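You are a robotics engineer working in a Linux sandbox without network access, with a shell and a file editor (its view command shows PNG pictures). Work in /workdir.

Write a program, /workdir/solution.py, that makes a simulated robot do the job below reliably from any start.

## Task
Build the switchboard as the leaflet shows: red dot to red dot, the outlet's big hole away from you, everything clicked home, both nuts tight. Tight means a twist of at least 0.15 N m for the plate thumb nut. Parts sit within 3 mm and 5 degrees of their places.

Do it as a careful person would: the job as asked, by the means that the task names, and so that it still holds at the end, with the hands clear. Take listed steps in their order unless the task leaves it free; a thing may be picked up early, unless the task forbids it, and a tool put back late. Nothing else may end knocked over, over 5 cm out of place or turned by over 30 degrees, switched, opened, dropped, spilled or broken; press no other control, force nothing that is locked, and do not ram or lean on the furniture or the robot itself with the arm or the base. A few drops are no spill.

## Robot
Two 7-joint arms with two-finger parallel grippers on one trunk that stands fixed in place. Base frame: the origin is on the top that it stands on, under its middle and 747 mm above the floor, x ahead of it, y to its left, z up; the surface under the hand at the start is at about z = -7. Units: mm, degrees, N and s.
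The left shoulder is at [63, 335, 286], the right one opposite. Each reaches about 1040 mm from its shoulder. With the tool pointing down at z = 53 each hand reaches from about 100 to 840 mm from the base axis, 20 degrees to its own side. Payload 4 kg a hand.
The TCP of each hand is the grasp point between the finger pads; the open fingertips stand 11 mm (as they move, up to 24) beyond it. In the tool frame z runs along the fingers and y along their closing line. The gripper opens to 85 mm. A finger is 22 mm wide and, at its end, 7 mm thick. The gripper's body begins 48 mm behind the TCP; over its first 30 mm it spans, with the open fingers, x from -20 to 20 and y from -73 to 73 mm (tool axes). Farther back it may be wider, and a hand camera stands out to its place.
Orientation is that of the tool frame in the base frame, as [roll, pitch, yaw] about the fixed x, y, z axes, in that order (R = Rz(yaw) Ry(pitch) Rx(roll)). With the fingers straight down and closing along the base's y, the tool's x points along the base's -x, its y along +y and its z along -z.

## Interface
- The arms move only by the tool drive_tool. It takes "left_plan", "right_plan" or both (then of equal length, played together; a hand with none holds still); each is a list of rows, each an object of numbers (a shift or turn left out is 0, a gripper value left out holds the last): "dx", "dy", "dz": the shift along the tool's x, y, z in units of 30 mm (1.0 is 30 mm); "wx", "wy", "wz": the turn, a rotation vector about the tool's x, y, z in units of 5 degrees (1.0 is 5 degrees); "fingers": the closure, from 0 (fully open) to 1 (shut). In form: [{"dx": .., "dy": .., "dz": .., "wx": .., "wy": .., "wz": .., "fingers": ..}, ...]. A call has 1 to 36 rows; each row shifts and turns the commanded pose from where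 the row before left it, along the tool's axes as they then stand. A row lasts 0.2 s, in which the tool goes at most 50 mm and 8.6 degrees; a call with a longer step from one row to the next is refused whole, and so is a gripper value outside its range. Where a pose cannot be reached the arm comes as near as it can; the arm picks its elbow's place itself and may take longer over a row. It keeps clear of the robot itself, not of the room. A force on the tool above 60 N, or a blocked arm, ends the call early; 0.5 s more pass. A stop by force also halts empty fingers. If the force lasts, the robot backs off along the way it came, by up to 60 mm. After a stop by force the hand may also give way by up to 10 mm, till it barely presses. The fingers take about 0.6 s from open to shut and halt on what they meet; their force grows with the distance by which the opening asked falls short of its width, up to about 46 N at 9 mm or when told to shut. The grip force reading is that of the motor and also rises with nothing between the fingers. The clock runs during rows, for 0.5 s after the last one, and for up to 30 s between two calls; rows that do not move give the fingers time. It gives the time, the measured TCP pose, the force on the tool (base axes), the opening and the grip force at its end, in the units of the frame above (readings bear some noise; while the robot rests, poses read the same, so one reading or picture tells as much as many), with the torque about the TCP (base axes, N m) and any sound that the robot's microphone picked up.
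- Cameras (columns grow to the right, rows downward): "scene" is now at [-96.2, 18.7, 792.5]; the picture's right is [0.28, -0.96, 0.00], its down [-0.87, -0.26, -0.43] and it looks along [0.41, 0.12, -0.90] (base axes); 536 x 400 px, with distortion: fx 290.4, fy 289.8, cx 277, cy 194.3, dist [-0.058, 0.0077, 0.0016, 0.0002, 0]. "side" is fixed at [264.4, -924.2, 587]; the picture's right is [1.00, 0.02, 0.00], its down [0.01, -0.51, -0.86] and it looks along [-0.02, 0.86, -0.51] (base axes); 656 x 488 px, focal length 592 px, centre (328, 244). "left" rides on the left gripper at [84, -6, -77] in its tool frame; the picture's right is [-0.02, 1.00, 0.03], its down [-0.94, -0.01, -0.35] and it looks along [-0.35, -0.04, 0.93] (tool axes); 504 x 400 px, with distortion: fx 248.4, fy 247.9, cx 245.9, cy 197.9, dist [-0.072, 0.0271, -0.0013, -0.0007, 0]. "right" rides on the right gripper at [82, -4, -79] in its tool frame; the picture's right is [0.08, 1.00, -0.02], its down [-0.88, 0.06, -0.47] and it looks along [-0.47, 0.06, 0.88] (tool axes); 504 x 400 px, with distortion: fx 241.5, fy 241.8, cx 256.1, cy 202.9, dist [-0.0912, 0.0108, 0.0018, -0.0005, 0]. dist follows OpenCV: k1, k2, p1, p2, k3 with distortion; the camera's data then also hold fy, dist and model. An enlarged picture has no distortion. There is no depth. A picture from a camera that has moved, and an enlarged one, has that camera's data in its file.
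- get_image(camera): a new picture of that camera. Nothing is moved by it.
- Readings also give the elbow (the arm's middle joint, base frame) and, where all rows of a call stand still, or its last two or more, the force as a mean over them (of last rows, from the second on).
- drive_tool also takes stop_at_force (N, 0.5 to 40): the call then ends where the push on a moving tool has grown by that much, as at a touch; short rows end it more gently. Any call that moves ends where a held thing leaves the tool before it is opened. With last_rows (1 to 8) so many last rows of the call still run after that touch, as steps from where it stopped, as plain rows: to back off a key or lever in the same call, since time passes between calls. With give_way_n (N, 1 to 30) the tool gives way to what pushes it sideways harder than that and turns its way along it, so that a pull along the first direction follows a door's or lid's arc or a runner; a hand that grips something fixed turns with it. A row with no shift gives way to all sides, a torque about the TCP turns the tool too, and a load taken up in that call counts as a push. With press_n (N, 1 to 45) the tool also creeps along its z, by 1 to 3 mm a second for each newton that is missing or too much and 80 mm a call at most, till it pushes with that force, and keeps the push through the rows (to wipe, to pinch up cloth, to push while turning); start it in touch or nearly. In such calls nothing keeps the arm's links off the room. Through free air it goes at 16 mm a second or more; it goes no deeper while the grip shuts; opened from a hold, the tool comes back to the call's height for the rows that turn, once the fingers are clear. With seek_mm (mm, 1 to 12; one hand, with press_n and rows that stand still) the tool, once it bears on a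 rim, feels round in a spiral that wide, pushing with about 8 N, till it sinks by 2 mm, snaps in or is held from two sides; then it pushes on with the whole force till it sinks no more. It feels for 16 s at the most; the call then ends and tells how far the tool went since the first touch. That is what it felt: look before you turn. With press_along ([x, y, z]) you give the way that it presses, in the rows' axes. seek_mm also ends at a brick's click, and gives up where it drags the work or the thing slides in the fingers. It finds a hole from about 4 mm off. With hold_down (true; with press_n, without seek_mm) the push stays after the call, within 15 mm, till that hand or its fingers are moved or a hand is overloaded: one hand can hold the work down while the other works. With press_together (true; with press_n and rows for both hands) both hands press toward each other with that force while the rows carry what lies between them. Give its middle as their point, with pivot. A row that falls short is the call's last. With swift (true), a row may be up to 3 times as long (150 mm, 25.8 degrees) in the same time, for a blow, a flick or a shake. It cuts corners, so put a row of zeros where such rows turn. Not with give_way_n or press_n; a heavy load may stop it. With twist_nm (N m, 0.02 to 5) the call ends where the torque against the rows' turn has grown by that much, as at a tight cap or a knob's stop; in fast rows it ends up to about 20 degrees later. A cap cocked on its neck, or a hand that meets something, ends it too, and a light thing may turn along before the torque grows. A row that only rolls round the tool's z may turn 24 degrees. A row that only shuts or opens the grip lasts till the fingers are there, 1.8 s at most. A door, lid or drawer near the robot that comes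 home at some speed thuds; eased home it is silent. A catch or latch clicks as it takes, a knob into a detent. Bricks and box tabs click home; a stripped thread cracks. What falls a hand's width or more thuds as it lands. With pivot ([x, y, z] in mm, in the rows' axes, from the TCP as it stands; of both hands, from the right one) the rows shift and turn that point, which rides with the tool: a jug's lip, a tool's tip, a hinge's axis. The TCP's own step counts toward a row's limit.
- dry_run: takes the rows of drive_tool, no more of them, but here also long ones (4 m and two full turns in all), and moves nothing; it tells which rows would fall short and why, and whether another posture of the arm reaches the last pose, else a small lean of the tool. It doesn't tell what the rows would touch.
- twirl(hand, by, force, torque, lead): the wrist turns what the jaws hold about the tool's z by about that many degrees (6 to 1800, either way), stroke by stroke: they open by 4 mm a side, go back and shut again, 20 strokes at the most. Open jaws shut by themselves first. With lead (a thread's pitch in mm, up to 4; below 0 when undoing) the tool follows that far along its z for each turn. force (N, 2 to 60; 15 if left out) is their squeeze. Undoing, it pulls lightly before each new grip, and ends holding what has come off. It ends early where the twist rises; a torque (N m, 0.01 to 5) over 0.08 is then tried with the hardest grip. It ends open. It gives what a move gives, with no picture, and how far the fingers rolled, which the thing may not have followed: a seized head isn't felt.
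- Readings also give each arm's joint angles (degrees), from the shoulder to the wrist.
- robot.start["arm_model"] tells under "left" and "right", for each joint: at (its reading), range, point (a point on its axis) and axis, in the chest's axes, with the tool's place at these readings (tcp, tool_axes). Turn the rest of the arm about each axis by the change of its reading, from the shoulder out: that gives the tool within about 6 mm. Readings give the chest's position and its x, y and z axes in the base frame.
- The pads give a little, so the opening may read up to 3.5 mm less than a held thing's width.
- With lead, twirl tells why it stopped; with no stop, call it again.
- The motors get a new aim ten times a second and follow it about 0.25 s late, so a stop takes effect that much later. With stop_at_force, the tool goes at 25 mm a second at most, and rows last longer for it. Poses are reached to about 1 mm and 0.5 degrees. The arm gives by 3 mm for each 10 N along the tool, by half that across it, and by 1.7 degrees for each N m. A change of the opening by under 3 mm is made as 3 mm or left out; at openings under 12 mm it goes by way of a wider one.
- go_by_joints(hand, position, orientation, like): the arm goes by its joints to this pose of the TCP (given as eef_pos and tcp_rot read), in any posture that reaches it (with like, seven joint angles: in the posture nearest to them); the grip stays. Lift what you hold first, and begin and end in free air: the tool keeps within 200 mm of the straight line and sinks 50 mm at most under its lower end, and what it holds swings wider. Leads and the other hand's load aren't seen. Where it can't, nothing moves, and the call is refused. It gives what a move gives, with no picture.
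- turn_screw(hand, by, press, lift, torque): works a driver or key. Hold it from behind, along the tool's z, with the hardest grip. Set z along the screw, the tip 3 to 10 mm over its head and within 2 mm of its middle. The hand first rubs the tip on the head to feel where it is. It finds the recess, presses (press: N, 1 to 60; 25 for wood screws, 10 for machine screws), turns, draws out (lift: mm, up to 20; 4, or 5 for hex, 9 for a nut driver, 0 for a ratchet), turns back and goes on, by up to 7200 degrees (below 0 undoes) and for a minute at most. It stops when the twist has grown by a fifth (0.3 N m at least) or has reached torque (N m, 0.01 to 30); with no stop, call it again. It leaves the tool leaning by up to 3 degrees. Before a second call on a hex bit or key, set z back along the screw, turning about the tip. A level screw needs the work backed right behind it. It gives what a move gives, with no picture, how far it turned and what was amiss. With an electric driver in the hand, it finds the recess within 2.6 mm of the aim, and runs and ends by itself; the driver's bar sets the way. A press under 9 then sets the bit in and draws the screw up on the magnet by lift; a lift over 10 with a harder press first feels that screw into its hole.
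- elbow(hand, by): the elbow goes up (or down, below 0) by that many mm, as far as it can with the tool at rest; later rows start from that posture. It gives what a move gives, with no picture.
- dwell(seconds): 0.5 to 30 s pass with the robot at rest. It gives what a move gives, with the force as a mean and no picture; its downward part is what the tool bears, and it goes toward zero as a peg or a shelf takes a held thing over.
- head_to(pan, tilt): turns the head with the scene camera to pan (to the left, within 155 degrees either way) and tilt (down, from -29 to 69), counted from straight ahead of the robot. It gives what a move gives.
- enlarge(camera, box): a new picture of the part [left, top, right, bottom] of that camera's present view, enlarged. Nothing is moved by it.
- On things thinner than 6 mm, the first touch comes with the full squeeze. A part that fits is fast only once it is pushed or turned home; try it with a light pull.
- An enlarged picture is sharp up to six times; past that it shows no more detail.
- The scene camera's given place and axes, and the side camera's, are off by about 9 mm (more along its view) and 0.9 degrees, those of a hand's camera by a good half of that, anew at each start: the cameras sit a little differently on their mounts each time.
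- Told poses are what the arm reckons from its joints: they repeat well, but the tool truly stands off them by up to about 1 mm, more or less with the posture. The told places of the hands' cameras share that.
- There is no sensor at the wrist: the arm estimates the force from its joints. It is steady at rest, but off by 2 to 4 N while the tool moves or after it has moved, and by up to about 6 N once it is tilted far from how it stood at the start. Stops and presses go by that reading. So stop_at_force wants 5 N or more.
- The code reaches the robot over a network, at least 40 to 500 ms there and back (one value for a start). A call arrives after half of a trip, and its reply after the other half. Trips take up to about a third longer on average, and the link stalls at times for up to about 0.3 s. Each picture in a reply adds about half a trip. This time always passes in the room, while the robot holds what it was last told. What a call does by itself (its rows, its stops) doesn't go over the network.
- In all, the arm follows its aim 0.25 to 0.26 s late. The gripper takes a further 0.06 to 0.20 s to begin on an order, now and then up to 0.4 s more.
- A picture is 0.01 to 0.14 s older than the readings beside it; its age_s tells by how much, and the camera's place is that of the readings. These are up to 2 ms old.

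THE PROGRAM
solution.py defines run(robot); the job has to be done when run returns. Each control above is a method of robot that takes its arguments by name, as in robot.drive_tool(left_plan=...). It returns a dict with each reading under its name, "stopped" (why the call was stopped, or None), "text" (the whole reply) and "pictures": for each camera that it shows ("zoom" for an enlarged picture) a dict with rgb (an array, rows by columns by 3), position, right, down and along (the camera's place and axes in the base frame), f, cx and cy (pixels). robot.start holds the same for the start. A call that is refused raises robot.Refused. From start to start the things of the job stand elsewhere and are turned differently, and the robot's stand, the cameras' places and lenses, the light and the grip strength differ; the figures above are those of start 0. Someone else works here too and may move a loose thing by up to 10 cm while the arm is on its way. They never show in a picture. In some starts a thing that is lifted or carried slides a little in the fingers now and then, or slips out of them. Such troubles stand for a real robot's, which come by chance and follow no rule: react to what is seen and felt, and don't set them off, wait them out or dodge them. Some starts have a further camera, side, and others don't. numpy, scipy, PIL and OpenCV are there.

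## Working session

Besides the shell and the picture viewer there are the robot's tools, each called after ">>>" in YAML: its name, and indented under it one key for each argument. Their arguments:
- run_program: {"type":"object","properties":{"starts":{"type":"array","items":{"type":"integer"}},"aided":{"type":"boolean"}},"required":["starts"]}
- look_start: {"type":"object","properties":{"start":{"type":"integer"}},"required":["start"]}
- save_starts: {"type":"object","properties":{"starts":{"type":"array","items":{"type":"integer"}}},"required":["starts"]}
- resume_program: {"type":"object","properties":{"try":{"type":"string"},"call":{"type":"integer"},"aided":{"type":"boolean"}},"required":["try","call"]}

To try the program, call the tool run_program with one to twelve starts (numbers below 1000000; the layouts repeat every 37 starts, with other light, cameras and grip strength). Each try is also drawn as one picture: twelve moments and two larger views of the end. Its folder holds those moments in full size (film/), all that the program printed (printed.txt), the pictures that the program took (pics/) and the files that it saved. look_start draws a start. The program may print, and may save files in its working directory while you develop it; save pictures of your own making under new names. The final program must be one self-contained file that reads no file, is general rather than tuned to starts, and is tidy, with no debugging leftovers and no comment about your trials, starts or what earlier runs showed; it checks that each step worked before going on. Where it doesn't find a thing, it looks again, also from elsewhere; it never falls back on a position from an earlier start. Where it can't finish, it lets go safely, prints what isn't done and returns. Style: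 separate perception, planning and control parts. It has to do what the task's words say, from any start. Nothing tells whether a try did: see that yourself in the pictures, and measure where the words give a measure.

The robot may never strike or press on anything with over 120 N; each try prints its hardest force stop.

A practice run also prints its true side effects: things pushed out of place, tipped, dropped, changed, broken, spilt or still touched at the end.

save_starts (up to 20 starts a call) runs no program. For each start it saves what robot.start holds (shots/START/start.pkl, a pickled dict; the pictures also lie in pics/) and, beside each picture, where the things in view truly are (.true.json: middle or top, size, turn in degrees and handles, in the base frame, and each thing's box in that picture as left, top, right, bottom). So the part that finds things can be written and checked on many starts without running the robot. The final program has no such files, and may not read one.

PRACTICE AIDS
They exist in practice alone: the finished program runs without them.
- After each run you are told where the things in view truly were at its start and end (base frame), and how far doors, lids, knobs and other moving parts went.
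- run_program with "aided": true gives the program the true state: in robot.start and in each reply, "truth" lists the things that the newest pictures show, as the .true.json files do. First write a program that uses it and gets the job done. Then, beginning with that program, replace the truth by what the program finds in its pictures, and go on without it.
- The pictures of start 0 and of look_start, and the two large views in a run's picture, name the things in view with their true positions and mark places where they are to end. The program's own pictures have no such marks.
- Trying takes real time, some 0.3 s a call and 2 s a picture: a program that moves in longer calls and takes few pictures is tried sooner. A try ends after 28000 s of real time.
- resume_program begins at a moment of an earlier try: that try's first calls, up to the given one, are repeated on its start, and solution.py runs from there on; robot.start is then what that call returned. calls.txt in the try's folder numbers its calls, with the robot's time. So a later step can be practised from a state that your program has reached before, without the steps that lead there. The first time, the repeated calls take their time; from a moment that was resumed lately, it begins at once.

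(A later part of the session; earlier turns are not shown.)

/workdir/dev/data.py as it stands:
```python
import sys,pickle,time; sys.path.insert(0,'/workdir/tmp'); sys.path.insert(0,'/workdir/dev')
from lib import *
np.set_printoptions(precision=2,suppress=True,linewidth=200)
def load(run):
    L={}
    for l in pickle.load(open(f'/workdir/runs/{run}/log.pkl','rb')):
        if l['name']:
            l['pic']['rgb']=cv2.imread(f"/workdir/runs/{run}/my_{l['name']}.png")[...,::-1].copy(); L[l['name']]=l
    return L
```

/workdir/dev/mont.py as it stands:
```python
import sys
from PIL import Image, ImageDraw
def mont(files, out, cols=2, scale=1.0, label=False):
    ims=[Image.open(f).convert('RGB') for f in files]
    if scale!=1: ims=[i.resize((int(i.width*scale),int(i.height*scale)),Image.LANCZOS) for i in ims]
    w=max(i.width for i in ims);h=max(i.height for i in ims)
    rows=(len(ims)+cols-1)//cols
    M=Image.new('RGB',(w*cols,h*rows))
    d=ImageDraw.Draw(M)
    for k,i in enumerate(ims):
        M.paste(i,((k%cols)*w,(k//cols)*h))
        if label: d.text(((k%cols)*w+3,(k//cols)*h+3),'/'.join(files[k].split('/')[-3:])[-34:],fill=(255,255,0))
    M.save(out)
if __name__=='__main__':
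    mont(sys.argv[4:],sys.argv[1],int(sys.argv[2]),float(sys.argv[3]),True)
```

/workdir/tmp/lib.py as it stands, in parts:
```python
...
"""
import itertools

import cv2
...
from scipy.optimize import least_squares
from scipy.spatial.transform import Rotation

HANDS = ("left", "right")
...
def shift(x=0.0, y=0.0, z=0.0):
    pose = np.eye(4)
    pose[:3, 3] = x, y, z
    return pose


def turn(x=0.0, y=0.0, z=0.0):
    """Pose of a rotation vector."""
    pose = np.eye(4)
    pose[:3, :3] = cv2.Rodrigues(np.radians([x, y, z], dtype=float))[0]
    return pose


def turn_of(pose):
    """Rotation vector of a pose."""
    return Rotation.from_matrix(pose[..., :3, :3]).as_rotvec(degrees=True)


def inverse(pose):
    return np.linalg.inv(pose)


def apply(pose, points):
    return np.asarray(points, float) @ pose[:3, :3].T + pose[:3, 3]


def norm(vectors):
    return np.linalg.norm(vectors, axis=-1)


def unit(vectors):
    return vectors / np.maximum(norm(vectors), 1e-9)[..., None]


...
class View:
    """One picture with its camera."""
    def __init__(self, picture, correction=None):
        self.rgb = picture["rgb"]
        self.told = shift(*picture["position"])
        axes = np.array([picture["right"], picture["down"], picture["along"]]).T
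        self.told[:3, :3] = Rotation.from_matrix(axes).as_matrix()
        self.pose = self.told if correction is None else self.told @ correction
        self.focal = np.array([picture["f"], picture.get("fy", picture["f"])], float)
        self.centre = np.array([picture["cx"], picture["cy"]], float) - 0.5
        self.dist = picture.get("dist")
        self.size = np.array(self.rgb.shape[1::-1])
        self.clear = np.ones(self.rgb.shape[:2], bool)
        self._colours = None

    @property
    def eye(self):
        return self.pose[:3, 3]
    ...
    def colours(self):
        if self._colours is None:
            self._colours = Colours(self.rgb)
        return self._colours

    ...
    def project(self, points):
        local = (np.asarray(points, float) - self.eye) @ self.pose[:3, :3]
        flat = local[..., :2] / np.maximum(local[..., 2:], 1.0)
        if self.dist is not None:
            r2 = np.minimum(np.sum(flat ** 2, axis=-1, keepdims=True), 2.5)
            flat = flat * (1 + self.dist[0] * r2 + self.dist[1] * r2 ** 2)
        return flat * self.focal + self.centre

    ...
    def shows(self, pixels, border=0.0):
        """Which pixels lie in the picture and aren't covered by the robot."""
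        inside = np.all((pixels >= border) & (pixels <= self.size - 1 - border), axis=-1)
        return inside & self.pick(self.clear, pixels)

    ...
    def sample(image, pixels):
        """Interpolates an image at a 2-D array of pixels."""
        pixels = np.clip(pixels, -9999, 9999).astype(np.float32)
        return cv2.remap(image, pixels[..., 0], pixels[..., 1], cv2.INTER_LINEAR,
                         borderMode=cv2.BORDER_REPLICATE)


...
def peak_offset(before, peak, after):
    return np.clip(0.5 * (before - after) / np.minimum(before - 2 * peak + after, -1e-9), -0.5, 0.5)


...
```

```bash
cd /workdir && R=runs/006_start0; grep -v "no posture\|skip" $R/out.txt | sed 's/ M \[[^]]*\]//; s/\(w [0-9.]* [0-9.]*\) \[[^]]*\]/\1/; s/None {}//' | cut -c1-210 | grep -v "^up"; ls $R | grep -c my_; python3 dev/mont.py tmp/m.png 4 0.8 $R/my_l_left_0_*.png $R/my_l_left_-100_{-150,0}.png  $R/my_l_right_{0,100}_-150.png $R/my_p_out_left_0_-25.png $R/my_p_car_left_0_-25.png $R/my_p_nut_right_0_-25.png
```

```text
REFUSED it found no way there; nothing moved [ 64.1  72.6  -3.   23.2 -19.5  94.9 -65.2] [100.4  59.8  17.2  56.6  11.2  65.8 -96.1]
REFUSED it found no way there; nothing moved [  88.2   42.5   21.3   93.7  -40.1   25.6 -141.7] [90.2 60.9  0.  49.5 25.4 75.7 72.1]
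REFUSED it found no way there; nothing moved [ 60.7  73.2  -1.5  18.5 -20.7 100.2 -62.6] [  90.5   57.    -0.    62.2   28.1   64.  -103.7]
REFUSED it found no way there; nothing moved [-87.4  20.7   3.3 130.1 -40.4  41.8 -46. ] [89.8 48.  -0.  74.7 30.  56.4 83.6]
free 259.1 [399.4, -519.7, 29.8] [-179.9, 0.1, 0.0] F [-1.6, 0.8, 1.3] w 85.3 0.1 
STOPPED stopped in row 16 (right hand): the force on the tool changed by as much as was asked; the commanded pose now lies on the row's line, as far along as the tool got
touch 263.1 [400.2, -520.3, 3.4] [-180.0, 0.1, 0.0] F [-2.1, 1.2, -0.6] w 85.3 0.9 stopped in row 16 (right hand): the force on the tool changed by as much as was asked; the commanded pose now lies on the row's
dwell 264.3 [400.2, -520.2, 3.4] [-180.0, 0.1, 0.0] F [-2.0, 1.2, -0.7] w 85.3 0.3 
+2 265.6 [400.2, -520.3, 3.4] [-180.0, 0.0, 0.0] F [-2.9, 1.7, 3.5] w 85.3 1.0 
+0 266.7 [400.2, -520.3, 3.4] [-180.0, 0.0, 0.0] F [-3.1, 1.7, 3.5] w 85.3 0.9 
+2 268.0 [400.2, -520.3, 3.3] [-180.0, 0.0, 0.0] F [-4.0, 2.2, 8.2] w 85.5 0.9 
free 271.6 [399.9, -520.3, 30.6] [-179.9, 0.1, 0.0] F [-0.5, 0.0, 0.1] w 71.9 0.1 
STOPPED stopped in row 15 (right hand): the force on the tool changed by as much as was asked; the commanded pose now lies on the row's line, as far along as the tool got
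touch 275.2 [400.2, -520.4, 8.3] [-180.0, 0.1, 0.0] F [-1.1, 0.2, 2.1] w 72.5 0.5 stopped in row 15 (right hand): the force on the tool changed by as much as was asked; the commanded pose now lies on the row's 
dwell 276.4 [400.2, -520.4, 8.3] [-180.0, 0.1, 0.0] F [-1.3, 0.4, 2.0] w 72.5 0.3 
+2 277.8 [400.3, -520.4, 8.3] [-180.0, 0.0, 0.0] F [-2.0, 0.7, 6.2] w 72.5 0.3 
+0 278.9 [400.3, -520.4, 8.3] [-180.0, 0.0, 0.0] F [-2.1, 0.8, 6.1] w 72.5 0.0 
+2 280.2 [400.3, -520.6, 8.1] [-179.9, 0.0, 0.0] F [-3.0, 1.0, 10.4] w 72.8 3.1 
free 283.7 [399.7, -519.5, 30.2] [179.9, -0.3, 0.0] F [-1.4, 1.3, -0.1] w 60.0 0.2 
STOPPED stopped in row 13 (right hand): the force on the tool changed by as much as was asked; the commanded pose now lies on the row's line, as far along as the tool got
touch 287.1 [400.1, -520.0, 11.4] [-180.0, 0.1, 0.0] F [-1.7, -0.4, 0.2] w 60.3 0.4 stopped in row 13 (right hand): the force on the tool changed by as much as was asked; the commanded pose now lies on the row'
dwell 288.2 [400.1, -520.0, 11.4] [-179.9, 0.1, 0.0] F [-1.8, -0.3, 0.0] w 60.3 0.2 
+2 289.6 [400.1, -520.0, 11.4] [-179.9, 0.0, 0.0] F [-2.7, 0.1, 4.3] w 60.3 0.4 
+0 290.7 [400.1, -520.0, 11.4] [-179.9, 0.0, 0.0] F [-2.7, 0.1, 4.3] w 60.3 0.1 
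+2 292.5 [400.2, -520.7, 12.1] [180.0, -0.1, 0.0] F [-4.0, 1.1, 8.2] w 57.1 0.0 
free 296.8 [399.4, -520.7, 29.8] [-179.9, 0.3, 0.0] F [-1.3, -0.2, -0.3] w 42.3 0.0 
STOPPED stopped in row 9 (right hand): the force on the tool changed by as much as was asked; the commanded pose now lies on the row's line, as far along as the tool got
touch 299.3 [400.0, -520.0, 14.9] [179.9, 0.0, 0.0] F [-0.7, -1.2, 1.1] w 42.3 0.0 stopped in row 9 (right hand): the force on the tool changed by as much as was asked; the commanded pose now lies on the row's 
dwell 300.5 [400.0, -520.0, 14.9] [179.9, 0.0, 0.0] F [-0.7, -1.2, 0.7] w 42.3 0.1 
+2 301.9 [400.0, -520.1, 14.8] [-180.0, 0.0, 0.0] F [-1.5, -0.9, 5.1] w 42.9 1.2 
+0 303.0 [400.0, -520.1, 14.8] [-180.0, 0.0, 0.0] F [-1.4, -0.9, 5.0] w 42.9 0.9 
+2 304.3 [400.0, -520.1, 14.8] [-180.0, 0.0, 0.0] F [-2.4, -0.2, 9.9] w 42.9 1.0 
free 308.0 [400.1, -520.2, 30.2] [179.9, 0.0, 0.0] F [-1.4, 0.7, 0.8] w 21.5 0.1 
STOPPED stopped in row 10 (right hand): the force on the tool changed by as much as was asked; the commanded pose now lies on the row's line, as far along as the tool got
touch 310.8 [400.2, -520.0, 16.7] [179.9, 0.0, 0.0] F [-0.2, 1.2, -0.1] w 21.5 0.1 stopped in row 10 (right hand): the force on the tool changed by as much as was asked; the commanded pose now lies on the row's
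dwell 312.0 [400.2, -520.0, 16.7] [179.9, 0.0, 0.0] F [-0.2, 1.2, -0.5] w 21.5 0.1 
+2 313.3 [400.2, -520.1, 16.6] [-180.0, 0.0, 0.0] F [-1.0, 1.5, 3.8] w 21.5 0.7 
+0 314.4 [400.2, -520.1, 16.6] [-180.0, 0.0, 0.0] F [-1.1, 1.5, 3.9] w 21.5 0.3 
+2 315.7 [400.2, -520.1, 16.6] [-180.0, 0.0, 0.0] F [-2.0, 2.3, 8.6] w 21.5 0.1 
free 319.4 [399.9, -520.0, 30.2] [179.9, 0.0, 0.0] F [-1.0, 1.5, -0.8] w 0.0 37.2 
STOPPED stopped in row 10 (right hand): the force on the tool changed by as much as was asked; the commanded pose now lies on the row's line, as far along as the tool got
touch 322.2 [400.3, -520.2, 16.5] [179.9, 0.0, 0.0] F [-1.1, 2.4, -0.1] w 0.0 36.7 stopped in row 10 (right hand): the force on the tool changed by as much as was asked; the commanded pose now lies on the row's
dwell 323.4 [400.4, -520.3, 16.5] [179.9, 0.0, 0.0] F [-1.1, 2.4, -0.4] w 0.0 37.3 
+2 324.7 [400.4, -520.3, 16.5] [179.9, 0.0, 0.0] F [-2.0, 2.8, 4.1] w 0.0 36.9 
+0 325.8 [400.4, -520.3, 16.5] [179.9, 0.0, 0.0] F [-1.9, 2.9, 4.1] w 0.0 36.3 
+2 327.1 [400.4, -520.3, 16.4] [179.9, 0.0, 0.0] F [-2.9, 3.4, 8.8] w 0.0 37.1 
mv 329.9 [299.8, -620.1, 100.6] [-179.9, 0.0, 0.0] F [-0.3, 1.1, -0.7] w 0.0 36.8 
dwell 331.1 [300.1, -620.0, 100.3] [-179.9, 0.1, 0.1] F [-0.3, 1.0, -0.8] w 0.0 36.6 
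dwell 332.4 [300.1, -620.0, 100.4] [-179.9, 0.1, 0.1] F [-0.4, 1.0, -0.7] w 0.0 36.9 
again 333.5 [300.1, -620.0, 100.4] [-179.9, 0.1, 0.1] F [-0.4, 1.0, -0.8] w 0.0 36.9 
again 334.6 [300.0, -619.8, 99.3] [179.6, -0.1, 0.1] F [-1.5, 1.1, -1.2] w 0.0 37.1 
mv 336.7 [349.9, -590.7, 100.5] [-179.8, -10.2, 39.8] F [-2.6, 2.2, 0.5] w 0.0 37.0 
dwell 337.9 [349.9, -590.8, 100.6] [-179.8, -10.2, 39.7] F [-2.5, 2.1, 0.5] w 0.0 36.8 
dwell 339.1 [349.9, -590.8, 100.5] [-179.8, -10.2, 39.7] F [-2.6, 2.1, 0.5] w 0.0 37.0 
again 340.2 [349.7, -589.9, 100.5] [179.7, -10.0, 39.8] F [-1.8, 1.1, 0.2] w 0.0 37.0 
again 341.3 [350.5, -589.5, 99.4] [179.8, -10.0, 40.3] F [-1.9, 1.8, -1.0] w 0.0 36.5 
mv 343.4 [400.1, -560.8, 100.2] [-179.6, -20.0, 79.7] F [-1.1, 1.1, 0.2] w 0.0 37.1 
dwell 344.6 [399.9, -560.9, 100.2] [-179.6, -20.0, 79.7] F [-1.0, 1.1, 0.2] w 0.0 37.3 
dwell 345.9 [399.9, -560.8, 100.2] [-179.6, -20.0, 79.7] F [-1.0, 1.1, 0.2] w 0.0 37.3 
again 347.0 [400.6, -559.5, 100.2] [179.9, -20.2, 80.3] F [-0.1, 1.9, -1.2] w 0.0 37.1 
again 348.1 [399.4, -559.6, 100.0] [179.9, -20.2, 79.8] F [-0.6, 1.8, -2.0] w 0.0 36.6 
57
```

View /workdir/tmp/m.png

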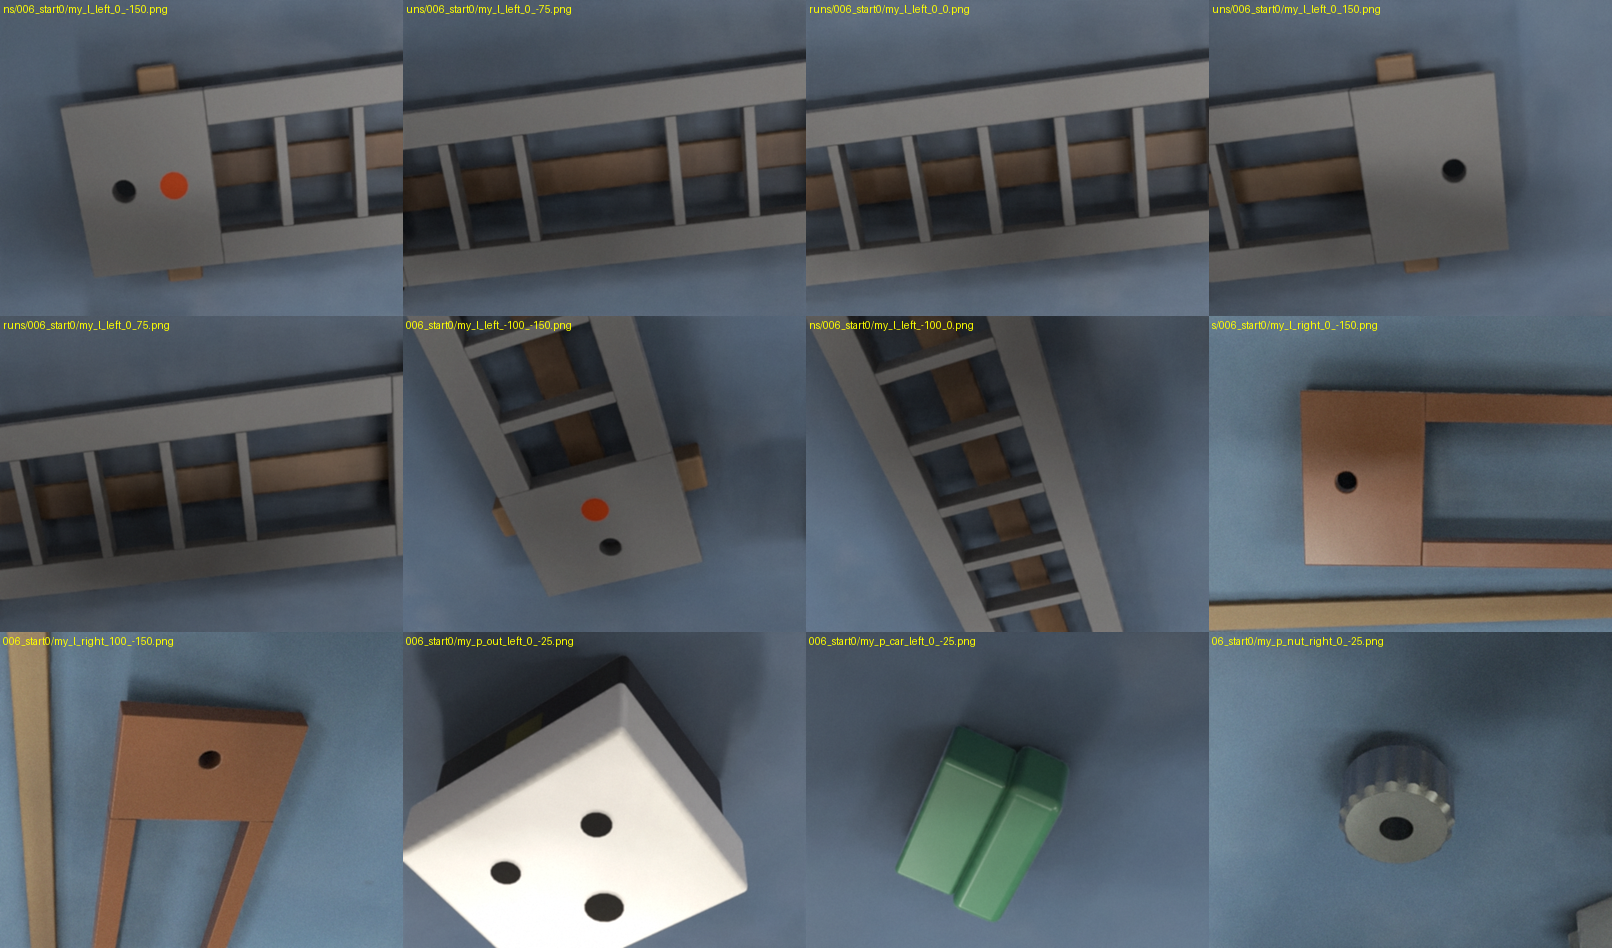

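```bash
cd /workdir
cat > src/b_solid.py << 'EOF'


# =============================================================================
# Shapes
# =============================================================================

class Solid:
    """A convex piece of one colour. Edges are rounded by `fillet`; `creases` are sharp edges."""

    def __init__(self, corners, colour, fillet=0.0, creases=()):
        self.corners = np.asarray(corners, float)
        self.colour, self.fillet, self.creases = colour, fillet, list(creases)
        self.core = self.corners - fillet * np.sign(self.corners - self.corners.mean(axis=0))

    @functools.cached_property
    def planes(self):
        return np.unique(ConvexHull(self.corners).equations.round(5), axis=0)

    def hit(self, eye, rays):
        """Distance along each ray to the solid (inf for a miss) and the face's normal."""
        slope = rays @ self.planes[:, :3].T
        reach = -(self.planes[:, :3] @ eye + self.planes[:, 3]) / np.where(slope == 0, 1e-12, slope)
        entry = np.where(slope < 0, reach, -np.inf)
        near, far = entry.max(axis=1), np.where(slope >= 0, reach, np.inf).min(axis=1)
        return np.where((near < far) & (near > 0), near, np.inf), self.planes[entry.argmax(axis=1), :3]

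    def scaled(self, scale):
        return Solid(self.corners * scale, self.colour, self.fillet * scale, self.creases)


def block(x, y, z, colour, fillet=0.0, sharp=False):
    """A box; each extent is a (low, high) pair or a width about zero."""
    spans = [(-s / 2, s / 2) if np.isscalar(s) else s for s in (x, y, z)]
    creases = [(1, 3), (5, 7), (1, 5), (3, 7)] if sharp else ()
    return Solid(list(itertools.product(*spans)), colour, fillet, creases)


def turned(profile, colour, x=0.0, y=0.0):
    """A round piece from its (diameter, height) pairs."""
    angles = np.linspace(0, 2 * np.pi, 24, endpoint=False)
    return Solid([(x + d / 2 * np.cos(a), y + d / 2 * np.sin(a), z) for d, z in profile for a in angles], colour)


def spot(diameter, x, y, z, colour):
    return turned([(diameter, z - 0.05), (diameter, z + 0.05)], colour, x, y)


def tip_reach(width):
    """How far the fingertips stand beyond the TCP at this opening."""
    return np.sqrt(56.0 ** 2 - (width / 2 - 6.5) ** 2) - 31.9


@functools.cache
def finger_shape(width):
    """The two fingers in the tool frame."""
    tip, half = tip_reach(width), width / 2
    return [block(depth, sorted((side * (half + inner), side * (half + outer))), (tip - back, tip - front), "dark")
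            for side in (-1, 1)
            for depth, inner, outer, front, back in ((24, 0, 8, -1, 39), (18, 6, 15, 5, 40), (42, 0, 32, 35, 60))]
EOF
cat > src/e_fit.py << 'EOF'


def first_hits(view, scene, pixels):
    """Colour, distance and face normal of what a scene of (pose, solids) shows at these pixels."""
    rays = view.rays(pixels)
    colour = np.full(len(rays), "table", dtype="U8")
    distance, normal = np.full(len(rays), np.inf), np.zeros_like(rays)
    for pose, solids in scene:
        eye, local = apply(inverse(pose), view.eye), rays @ pose[:3, :3]
        for solid in solids:
            reach, face = solid.hit(eye, local)
            nearer = reach < distance
            colour[nearer], distance[nearer] = solid.colour, reach[nearer]
            normal[nearer] = face[nearer] @ pose[:3, :3].T
    return colour, distance, normal


class Outline:
    """Points along the edges that a shape shows in a view, and where the picture has them."""

    SPACING = 7.0

    def __init__(self, view, pose, solids):
        self.view = view
        rows = []
        for index, solid in enumerate(solids):
            world = apply(pose, solid.core)
            pixels, depths = view.project(world), view.depth(world)
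            if depths.min() < 5:
                continue
            hull = cv2.convexHull(pixels.astype(np.float32), returnPoints=False)[:, 0]
            edges = {tuple(sorted(pair)) for pair in zip(hull, np.roll(hull, 1))} | set(solid.creases)
            for a, b in edges:
                count = min(int(norm(pixels[b] - pixels[a]) / self.SPACING + 0.75), 400)
                share = (np.arange(count) + 0.5) / max(count, 1)
                share = share * depths[a] / (share * depths[a] + (1 - share) * depths[b])
                normal = unit((pixels[b] - pixels[a])[::-1] * [1, -1])
                normal *= 1 if normal @ (pixels[a] - pixels.mean(axis=0)) >= 0 else -1
                points = solid.core[a] + share[:, None] * (solid.core[b] - solid.core[a])
                rows.append(np.column_stack([points, np.tile([*normal, solid.fillet, index, a, b], (count, 1)), share]))
        self.rows = np.vstack(rows) if rows else np.zeros((0, 10))
        self.keep(view.shows(self.pixels(pose), 4))
        self.keep(self._visible(pose, solids))
        self.found = self.pixels(pose)
        self.weight = np.zeros(len(self.rows))

    def keep(self, which):
        self.rows = self.rows[which]

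    def pixel_size(self, pose, scale=1.0):
        return self.view.depth(apply(pose, self.rows[:, :3] * scale)) / self.view.focal[0]

    def pixels(self, pose, scale=1.0):
        rounding = self.rows[:, 5] * scale / self.pixel_size(pose, scale)
        return self.view.project(apply(pose, self.rows[:, :3] * scale)) + self.rows[:, 3:5] * rounding[:, None]

    def _visible(self, pose, solids):
        """Edges that nothing hides and that part two colours or two differently lit faces."""
        scene = [(pose, solids)] + self.view.others
        pixels, normals = self.pixels(pose), self.rows[:, 3:5]
        colour, distance, face = (np.split(values, 2) for values in first_hits(
            self.view, scene, np.vstack([pixels - 1.5 * normals, pixels + 1.5 * normals])))
        own = norm(apply(pose, self.rows[:, :3]) - self.view.eye)
        own_colour = np.array([solid.colour for solid in solids])[self.rows[:, 6].astype(int)]
        sharp = np.array([bool(solid.creases) for solid in solids])[self.rows[:, 6].astype(int)]
        unhidden = (colour[0] == own_colour) & (np.maximum(*distance) > own - 2.0)
        return unhidden & ((colour[0] != colour[1]) | (sharp & (np.sum(face[0] * face[1], axis=1) < 0.5)))

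    def search(self, pose, reach):
        """Looks across each edge, up to reach mm away, for the strongest step in colour."""
        if not len(self.rows):
            return
        pixels, normals = self.pixels(pose), self.rows[:, 3:5]
        span = int(max(reach / np.median(self.pixel_size(pose)), 3.0)) + 2
        offsets = np.arange(-span, span + 1.0)
        across = pixels[:, None] + normals[:, None] * offsets[:, None]
        along = (normals[:, ::-1] * [1, -1])[:, None]
        profile = np.mean([self.view.sample(self.view.colours.smooth, across + k * along) for k in (-2, 0, 2)], axis=0)
        step = norm(profile[:, 2:] - profile[:, :-2])
        contrast = step / np.sqrt(profile[:, 1:-1].mean(axis=2) + 20)
        peak = (step[:, 1:-1] >= step[:, :-2]) & (step[:, 1:-1] >= step[:, 2:])
        merit = peak * np.minimum(contrast[:, 1:-1], 2.0) * (1 - 0.6 * (offsets[2:-2] / span) ** 2)
        rows, best = np.arange(len(step)), merit.argmax(axis=1) + 1
        fine = peak_offset(step[rows, best - 1], step[rows, best], step[rows, best + 1])
        self.found = pixels + normals * (offsets[best + 1] + fine)[:, None]
        self.weight = np.clip((merit.max(axis=1) - 0.25) / 0.75, 0, 1)

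    def errors(self, pose, scale=1.0):
        """Distance in mm of each edge point from where it was found."""
        return np.sum((self.pixels(pose, scale) - self.found) * self.rows[:, 3:5], axis=1) * self.pixel_size(pose, scale)


class Fit:
    """A pose fitted to pictures; `support` is the share of the edges that they confirm."""

    def __init__(self, views, solids, pose, slack, reaches=(3.0, 1.5, 0.8), frame=None, scale_slack=0.0):
        """slack: how far (mm, degrees) the pose may shift along and turn about the axes of frame."""
        frame = shift(*pose[:3, 3]) if frame is None else frame
        within = inverse(frame) @ pose
        slack = np.append(slack, scale_slack)
        free = np.flatnonzero(slack)
        values = np.zeros(7)

        def pose_of(v):
            return frame @ shift(*v[:3]) @ turn(*v[3:6]) @ within

        def errors(v):
            return np.concatenate([o.errors(pose_of(v), (1 + v[6]) / drawn) for o in outlines])

        for reach in reaches:
            drawn = 1 + values[6]
            shape = [solid.scaled(drawn) for solid in solids] if values[6] else solids
            outlines = [Outline(view, pose_of(values), shape) for view in views]
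            for outline in outlines:
                outline.search(pose_of(values), reach)
            weight = np.concatenate([outline.weight for outline in outlines])
            size = np.concatenate([outline.pixel_size(pose_of(values)) for outline in outlines])
            start, error = values.copy(), errors(values)
            jacobian = np.column_stack([(errors(values + 1e-3 * np.eye(7)[i]) - error) / 1e-3 for i in free])
            for tolerance in np.geomspace(reach / 2, reach / 5, 8):
                left = error + jacobian @ (values - start)[free]
                trust = weight / (1 + (left / np.maximum(tolerance, 0.7 * size)) ** 2) ** 2 / (0.5 + 2 * size) ** 2
                normal = jacobian.T @ (jacobian * trust[:, None]) + np.diag(slack[free] ** -2.0)
                values[free] -= np.linalg.solve(normal, jacobian.T @ (trust * left) + values[free] / slack[free] ** 2)
        self.pose, self.scale = pose_of(values), 1 + values[6]
        self.outlines = outlines
        confirmed = (np.abs(errors(values)) < 0.25 + 1.2 * size) & (weight > 0.15)
        self.count = int(confirmed.sum())
        self.support = self.count / max(len(confirmed), 20)
EOF
python3 - << 'EOF'
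import re
p='/workdir/src/a_head.py';s=open(p).read()
s=s.replace("import itertools\n","import functools\nimport itertools\n").replace("from scipy.spatial.transform","from scipy.spatial import ConvexHull\nfrom scipy.spatial.transform")
open(p,'w').write(s)
p='/workdir/src/c_view.py';s=open(p).read()
s=s.replace("        self._colours = None\n\n    @property\n    def eye","        self.others = []\n        self._colours = None\n\n    @property\n    def eye")
open(p,'w').write(s)
EOF
cat src/[a-z]_*.py > tmp/lib.py
cat >> dev/data.py << 'EOF'
def draw(o,pose,scale=1.0):
    im=o.view.rgb[...,::-1].copy()
    for p,f,w in zip(o.pixels(pose,scale),o.found,o.weight):
        cv2.circle(im,tuple(np.rint(p*16).astype(int)),16,(0,255,0) if norm(p-f)<1.5 and w>0.15 else (0,0,255),-1,cv2.LINE_AA,4)
    return im
def sheet(ims,cols,out='/workdir/tmp/m.png',scale=1.0):
    h=max(i.shape[0] for i in ims);w=max(i.shape[1] for i in ims)
    M=np.zeros((h*((len(ims)+cols-1)//cols),w*cols,3),np.uint8)
    for k,i in enumerate(ims): M[k//cols*h:k//cols*h+i.shape[0],k%cols*w:k%cols*w+i.shape[1]]=i
    cv2.imwrite(out,cv2.resize(M,None,fx=scale,fy=scale,interpolation=cv2.INTER_AREA))
def measure(views,build,dims,pose,reaches=(3,2,1.5,1,0.8,0.6),scale=1.0,view_sigma=0.3):
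    """multi view fit of pose, dims and small per-view camera shifts"""
    names=list(dims);d0=np.array([dims[n] for n in names],float)
    x=np.concatenate([np.zeros(6),d0,np.zeros(3*len(views))]);base=[v.pose.copy() for v in views];n=len(names)
    def unpack(x):
        for i,v in enumerate(views): v.pose=shift(*x[6+n+3*i:9+n+3*i])@base[i]
        return pose@shift(*x[:3])@turn(*x[3:6]),[s.scaled(scale) for s in build(**dict(zip(names,x[6:6+n])))]
    for reach in reaches:
        P,S=unpack(x);O=[Outline(v,P,S) for v in views]
        for o in O:o.search(P,reach)
        def res(x):
            P,S=unpack(x);out=[];off=np.cumsum([0]+[len(s.core) for s in S]);C=np.vstack([s.core for s in S])
            for o in O:
                i,a,b=o.rows[:,6:9].astype(int).T;t=o.rows[:,9:]
                o.rows[:,:3]=C[off[i]+a]*(1-t)+C[off[i]+b]*t
                e=o.errors(P);c=reach/4
                out.append(np.sqrt(o.weight)*e/np.sqrt(1+(e/c)**2))
            return np.concatenate(out+[(x[6:6+n]-d0)*0.05,x[6+n:]*0.3/view_sigma])
        x=least_squares(res,x,max_nfev=12).x;res(x)
    P,S=unpack(x)
    return P,dict(zip(names,x[6:6+n].round(2).tolist())),O,x[6+n:].reshape(-1,3)
EOF
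cat > dev/t7.py << 'EOF'
from data import *
C=pickle.load(open('tmp/cal.pkl','rb'));L=load('006_start0');ims=[]
def V(pre,L=L,s=0): return [View(l['pic'],C[s,l['cam']]) for n,l in L.items() if n.startswith(pre)]
def grid(l,w,t,ww,bar,pitch,end,hx,hd,dx,dd):
    S=[block(sorted((s*end,s*l/2)),w,(0,t),'grey',sharp=True) for s in(-1,1)]+[block(2*end,sorted((s*ww/2,s*w/2)),(0,t),'grey',sharp=True) for s in(-1,1)]
    S+=[block((k*pitch-bar/2,k*pitch+bar/2),ww,(0,t),'grey',sharp=True) for k in(-5,-4,-2,-1,0,1,2,3,4)]
    return S+[spot(hd,s*hx,0,t,'dark') for s in(-1,1)]+[spot(dd,-dx,0,t,'red')]
P,d,O,sh=measure(V('l_left'),grid,dict(l=369,w=56.5,t=8,ww=35,bar=3,pitch=23.5,end=140,hx=168,hd=7.5,dx=153,dd=9),shift(398,291,3)@turn(z=-84))
print('grid',P[:3,3],turn_of(P),d,np.abs(sh).max(0));ims+=[draw(o,P) for o in O[:1]+O[4:5]+O[-3:-1]]
def plate(l,w,t,ww,end,hx,hd):
    S=[block(sorted((s*end,s*l/2)),w,(0,t),'brown',sharp=True) for s in(-1,1)]+[block(2*end,sorted((s*ww/2,s*w/2)),(0,t),'brown',sharp=True) for s in(-1,1)]
    return S+[spot(hd,s*hx,0,t,'dark') for s in(-1,1)]
P,d,O,sh=measure(V('l_right'),plate,dict(l=369,w=61,t=8,ww=41.5,end=142,hx=168,hd=7.5),shift(507,-232,3)@turn(z=-86)@turn(x=-11)@shift(z=-4))
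print('plate',P[:3,3],turn_of(turn(z=86)@P),d,np.abs(sh).max(0));ims+=[draw(o,P) for o in O[:1]+O[2:4]+O[-1:]]
def box(bl,bw,bt,by,l,w,h,il,iw,sx,sd,sh,st):
    S=[block(bl,(by-bw/2,by+bw/2),(-h-bt,-h),'brown',sharp=True)]
    S+=[block(sorted((s*il/2,s*l/2)),iw,(-h,0),'cream',sharp=True) for s in(-1,1)]+[block(l,sorted((s*iw/2,s*w/2)),(-h,0),'cream',sharp=True) for s in(-1,1)]+[block(il,iw,(-h,-h+2),'cream')]
    return S+[turned([(sd,0),(sd,sh-1.5),(st,sh)],'brass',s*sx) for s in(-1,1)]
L5=load('005_start0')
P,d,O,sh=measure(V('end_right',L5),box,dict(bl=417,bw=121,bt=12,by=0,l=369,w=56,h=28,il=294,iw=41,sx=168,sd=6,sh=24,st=4),shift(270,65,33)@turn(z=-84.5),reaches=(10,8,6,4,3,2,1.5,1,0.8))
print('box',P[:3,3],turn_of(P),d,np.abs(sh).max(0));ims+=[draw(o,P) for o in O[:2]+O[-2:]]
sheet(ims,4,scale=0.8)
EOF
time python3 dev/t7.py
```

```text
grid [397.76 290.87   3.77] [  0.06  -0.09 -83.64] {'l': 369.14, 'w': 56.28, 't': 7.64, 'ww': 35.01, 'bar': 3.4, 'pitch': 23.71, 'end': 140.6, 'hx': 169.49, 'hd': 7.4, 'dx': 153.38, 'dd': 8.81} [0.3  0.29 0.18]
plate [ 506.26 -231.87   -1.84] [-11.11   0.02  -0.41] {'l': 369.03, 'w': 60.62, 't': 7.43, 'ww': 41.9, 'end': 142.51, 'hx': 169.4, 'hd': 7.2} [0.64 0.27 0.37]
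box [269.19  60.42  36.91] [  1.3   -1.28 -83.61] {'bl': 414.07, 'bw': 115.65, 'bt': 0.03, 'by': 6.18, 'l': 369.51, 'w': 59.17, 'h': 35.41, 'il': 294.76, 'iw': 34.86, 'sx': 167.71, 'sd': 21.68, 'sh': 14.78, 'st': 4.0} [1.08 0.72 0.35]
real	0m34.119s
user	0m54.397s
sys	0m0.321s
```

View /workdir/tmp/m.png

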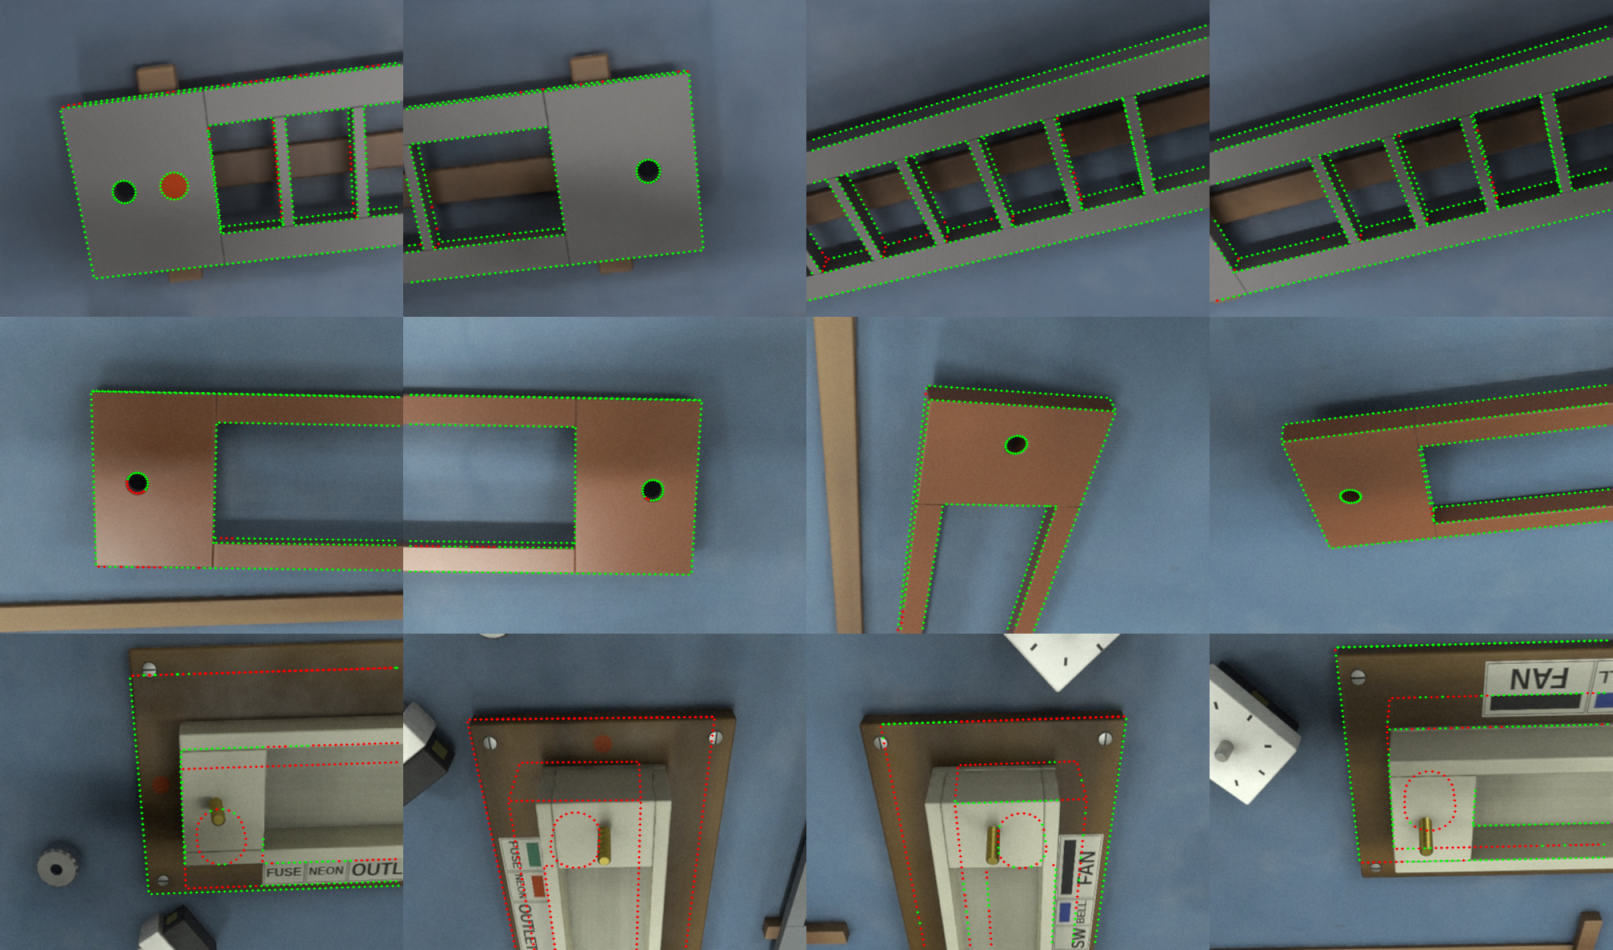

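```bash
cd /workdir && export OMP_NUM_THREADS=1 OPENBLAS_NUM_THREADS=1 && cat > dev/t8.py << 'EOF'
from data import *
C=pickle.load(open('tmp/cal.pkl','rb'));L=load('006_start0');ims=[]
def V(pre,L=L,s=0): return [View(l['pic'],C[s,l['cam']]) for n,l in L.items() if n.startswith(pre)]
def box(bl,bw,bt,by,l,w,h,il,iw,sx,sd,sh,st):
    S=[block(bl,(by-bw/2,by+bw/2),(-h-bt,-h),'brown',sharp=True)]
    S+=[block(sorted((s*il/2,s*l/2)),iw,(-h,0),'cream',sharp=True) for s in(-1,1)]+[block(l,sorted((s*iw/2,s*w/2)),(-h,0),'cream',sharp=True) for s in(-1,1)]+[block(il,iw,(-h,-h+2),'cream')]
    return S+[turned([(sd,0),(sd,sh-1.5),(st,sh)],'brass',s*sx) for s in(-1,1)]
L5=load('005_start0')
for h in HANDS:
  P,d,O,sh=measure(V('end_'+h,L5),box,dict(bl=415,bw=127,bt=12,by=0,l=369,w=56,h=28,il=294,iw=42,sx=169.4,sd=6,sh=24,st=4),shift(280,61.5,33)@turn(z=-83.6),reaches=(4,3,2,1.5,1,0.8))
  print('box',P[:3,3],turn_of(P),d,np.abs(sh).max(0))
ims+=[draw(o,P) for o in O[:2]+O[-2:]]
def mod(hw,hl,hh,bw,bl,bh): return [block(hw,hl,(0,hh),'white',0.8),block(bw,bl,(-bh,0),'dark',0.8)]
def fuse(fw,fl,fh,**k): return mod(**k)+[block(fw,fl,(k['hh'],k['hh']+fh),'dark')]
def fan(sd,sh,**k): return mod(**k)+[turned([(sd,k['hh']),(sd,k['hh']+sh-2),(sd-2,k['hh']+sh)],'steel')]
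def out(y1,d1,x2,y2,d2,**k): return mod(**k)+[spot(d1,0,y1,k['hh'],'dark'),spot(d2,x2,y2,k['hh'],'dark'),spot(d2,-x2,y2,k['hh'],'dark')]
def car(hw,hl,hh,bw,bl,bh): return [block(hw,hl,(0,hh),'green',1.2),block(bw,bl,(-bh,0),'green',0.6)]
def cap(d,h1,d2,d3,h): return [turned([(d,0),(d,h1),(d2,h-1),(d3,h)],'dark')]
def nut(d0,d,h0,h1,d2,h,hd): return [turned([(d0,0),(d,h0),(d,h1),(d2,h)],'grey'),spot(hd,0,0,h,'dark')]
M=dict(hw=23,hl=40,hh=12,bw=19.5,bl=34,bh=18);W=dict(M,hw=47,bw=43)
def side(c,yaw,zc,t=90): return shift(*c)@turn(z=yaw)@turn(y=-t)@shift(z=-zc)
for n,b,d,P in [('fuse',fuse,dict(M,fw=18,fl=34,fh=5),side([347,-274,4.5],-163,-.5)),('bell',mod,M,side([345,-388,4.5],84,-.5)),('sw',mod,M,side([418,-401,4.5],13,-.5)),
   ('fan',fan,dict(W,sd=6,sh=11),shift(280,-197,11)@turn(z=50)),('out',out,dict(W,y1=9,d1=6,x2=8,y2=-6,d2=5),shift(194,594,11)@turn(z=123)),
   ('car',car,dict(hw=15,hl=31,hh=9,bw=12,bl=28,bh=13),side([194,-285,0.5],66,-2,82)),('cap',cap,dict(d=26.5,h1=12,d2=24,d3=22,h=16),shift(269,-283,-7)),
   ('nut_left',nut,dict(d0=18,d=21.5,h0=3,h1=14,d2=19,h=16,hd=6),shift(125,-137,-7)),('nut_right',nut,dict(d0=18,d=21.5,h0=3,h1=14,d2=19,h=16,hd=6),shift(211,310,-7))]:
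    v=V('p_'+n)
    if not v: continue
    P,d,O,sh=measure(v,b,d,P,view_sigma=0.1)
    print(n,len(v),P[:3,3],P[:3,2],d,np.abs(sh).max(0));ims+=[draw(o,P) for o in O[-1:]]
sheet(ims,4,scale=0.8)
EOF
time python3 dev/t8.py
```

```text
box [279.13  61.5   39.36] [  0.06   0.03 -83.67] {'bl': 412.71, 'bw': 124.17, 'bt': 24.32, 'by': 3.35, 'l': 369.05, 'w': 53.53, 'h': 33.95, 'il': 294.7, 'iw': 40.17, 'sx': 169.39, 'sd': 4.42, 'sh': 23.09, 'st': 4.0} [0.44 0.2  0.97]
box [279.54  61.41  37.75] [  0.08  -0.12 -83.65] {'bl': 413.63, 'bw': 127.6, 'bt': 12.06, 'by': 0.99, 'l': 369.5, 'w': 53.78, 'h': 33.07, 'il': 294.7, 'iw': 40.78, 'sx': 168.98, 'sd': 4.01, 'sh': 16.25, 'st': 12.23} [0.49 0.23 0.76]
fuse 3 [ 344.65 -273.48    5.67] [ 0.96  0.29 -0.  ] {'hw': 24.7, 'hl': 41.29, 'hh': 13.9, 'bw': 11.95, 'bl': 34.84, 'bh': 15.7, 'fw': 16.84, 'fl': 34.41, 'fh': 4.98} [0.02 0.02 0.02]
bell 3 [ 345.31 -386.5     2.26] [-0.12 -0.99 -0.  ] {'hw': 25.08, 'hl': 40.66, 'hh': 13.75, 'bw': 21.26, 'bl': 34.3, 'bh': 15.59} [0.03 0.01 0.01]
sw 3 [ 418.97 -400.4     3.3 ] [-0.97 -0.23  0.01] {'hw': 26.07, 'hl': 39.92, 'hh': 14.26, 'bw': 19.04, 'bl': 34.24, 'bh': 15.73} [0.05 0.01 0.01]
fan 2 [ 279.05 -196.53   11.32] [ 0.01 -0.01  1.  ] {'hw': 47.69, 'hl': 40.03, 'hh': 11.44, 'bw': 42.11, 'bl': 34.21, 'bh': 17.04, 'sd': 6.03, 'sh': 9.61} [0.   0.01 0.01]
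out 3 [194.22 593.59   9.95] [-0.  0.  1.] {'hw': 45.62, 'hl': 41.51, 'hh': 13.89, 'bw': 42.93, 'bl': 31.54, 'bh': 16.7, 'y1': 8.62, 'd1': 7.02, 'x2': 9.59, 'y2': -7.53, 'd2': 5.21} [0.05 0.12 0.06]
car 4 [ 192.8  -287.02   -0.6 ] [-0.41 -0.91  0.06] {'hw': 15.01, 'hl': 31.0, 'hh': 9.0, 'bw': 12.71, 'bl': 27.38, 'bh': 12.89} [0.03 0.07 0.02]
cap 5 [ 268.69 -282.75   -6.87] [-0.01  0.    1.  ] {'d': 27.25, 'h1': 9.07, 'd2': 24.41, 'd3': 22.0, 'h': 16.81} [0.07 0.09 0.08]
nut_right 2 [212.17 309.29  -8.64] [0.01 0.07 1.  ] {'d0': 17.26, 'd': 22.88, 'h0': 5.35, 'h1': 14.12, 'd2': 19.09, 'h': 17.39, 'hd': 6.52} [0.02 0.03 0.02]
real	0m16.448s
user	0m16.182s
sys	0m0.150s
```

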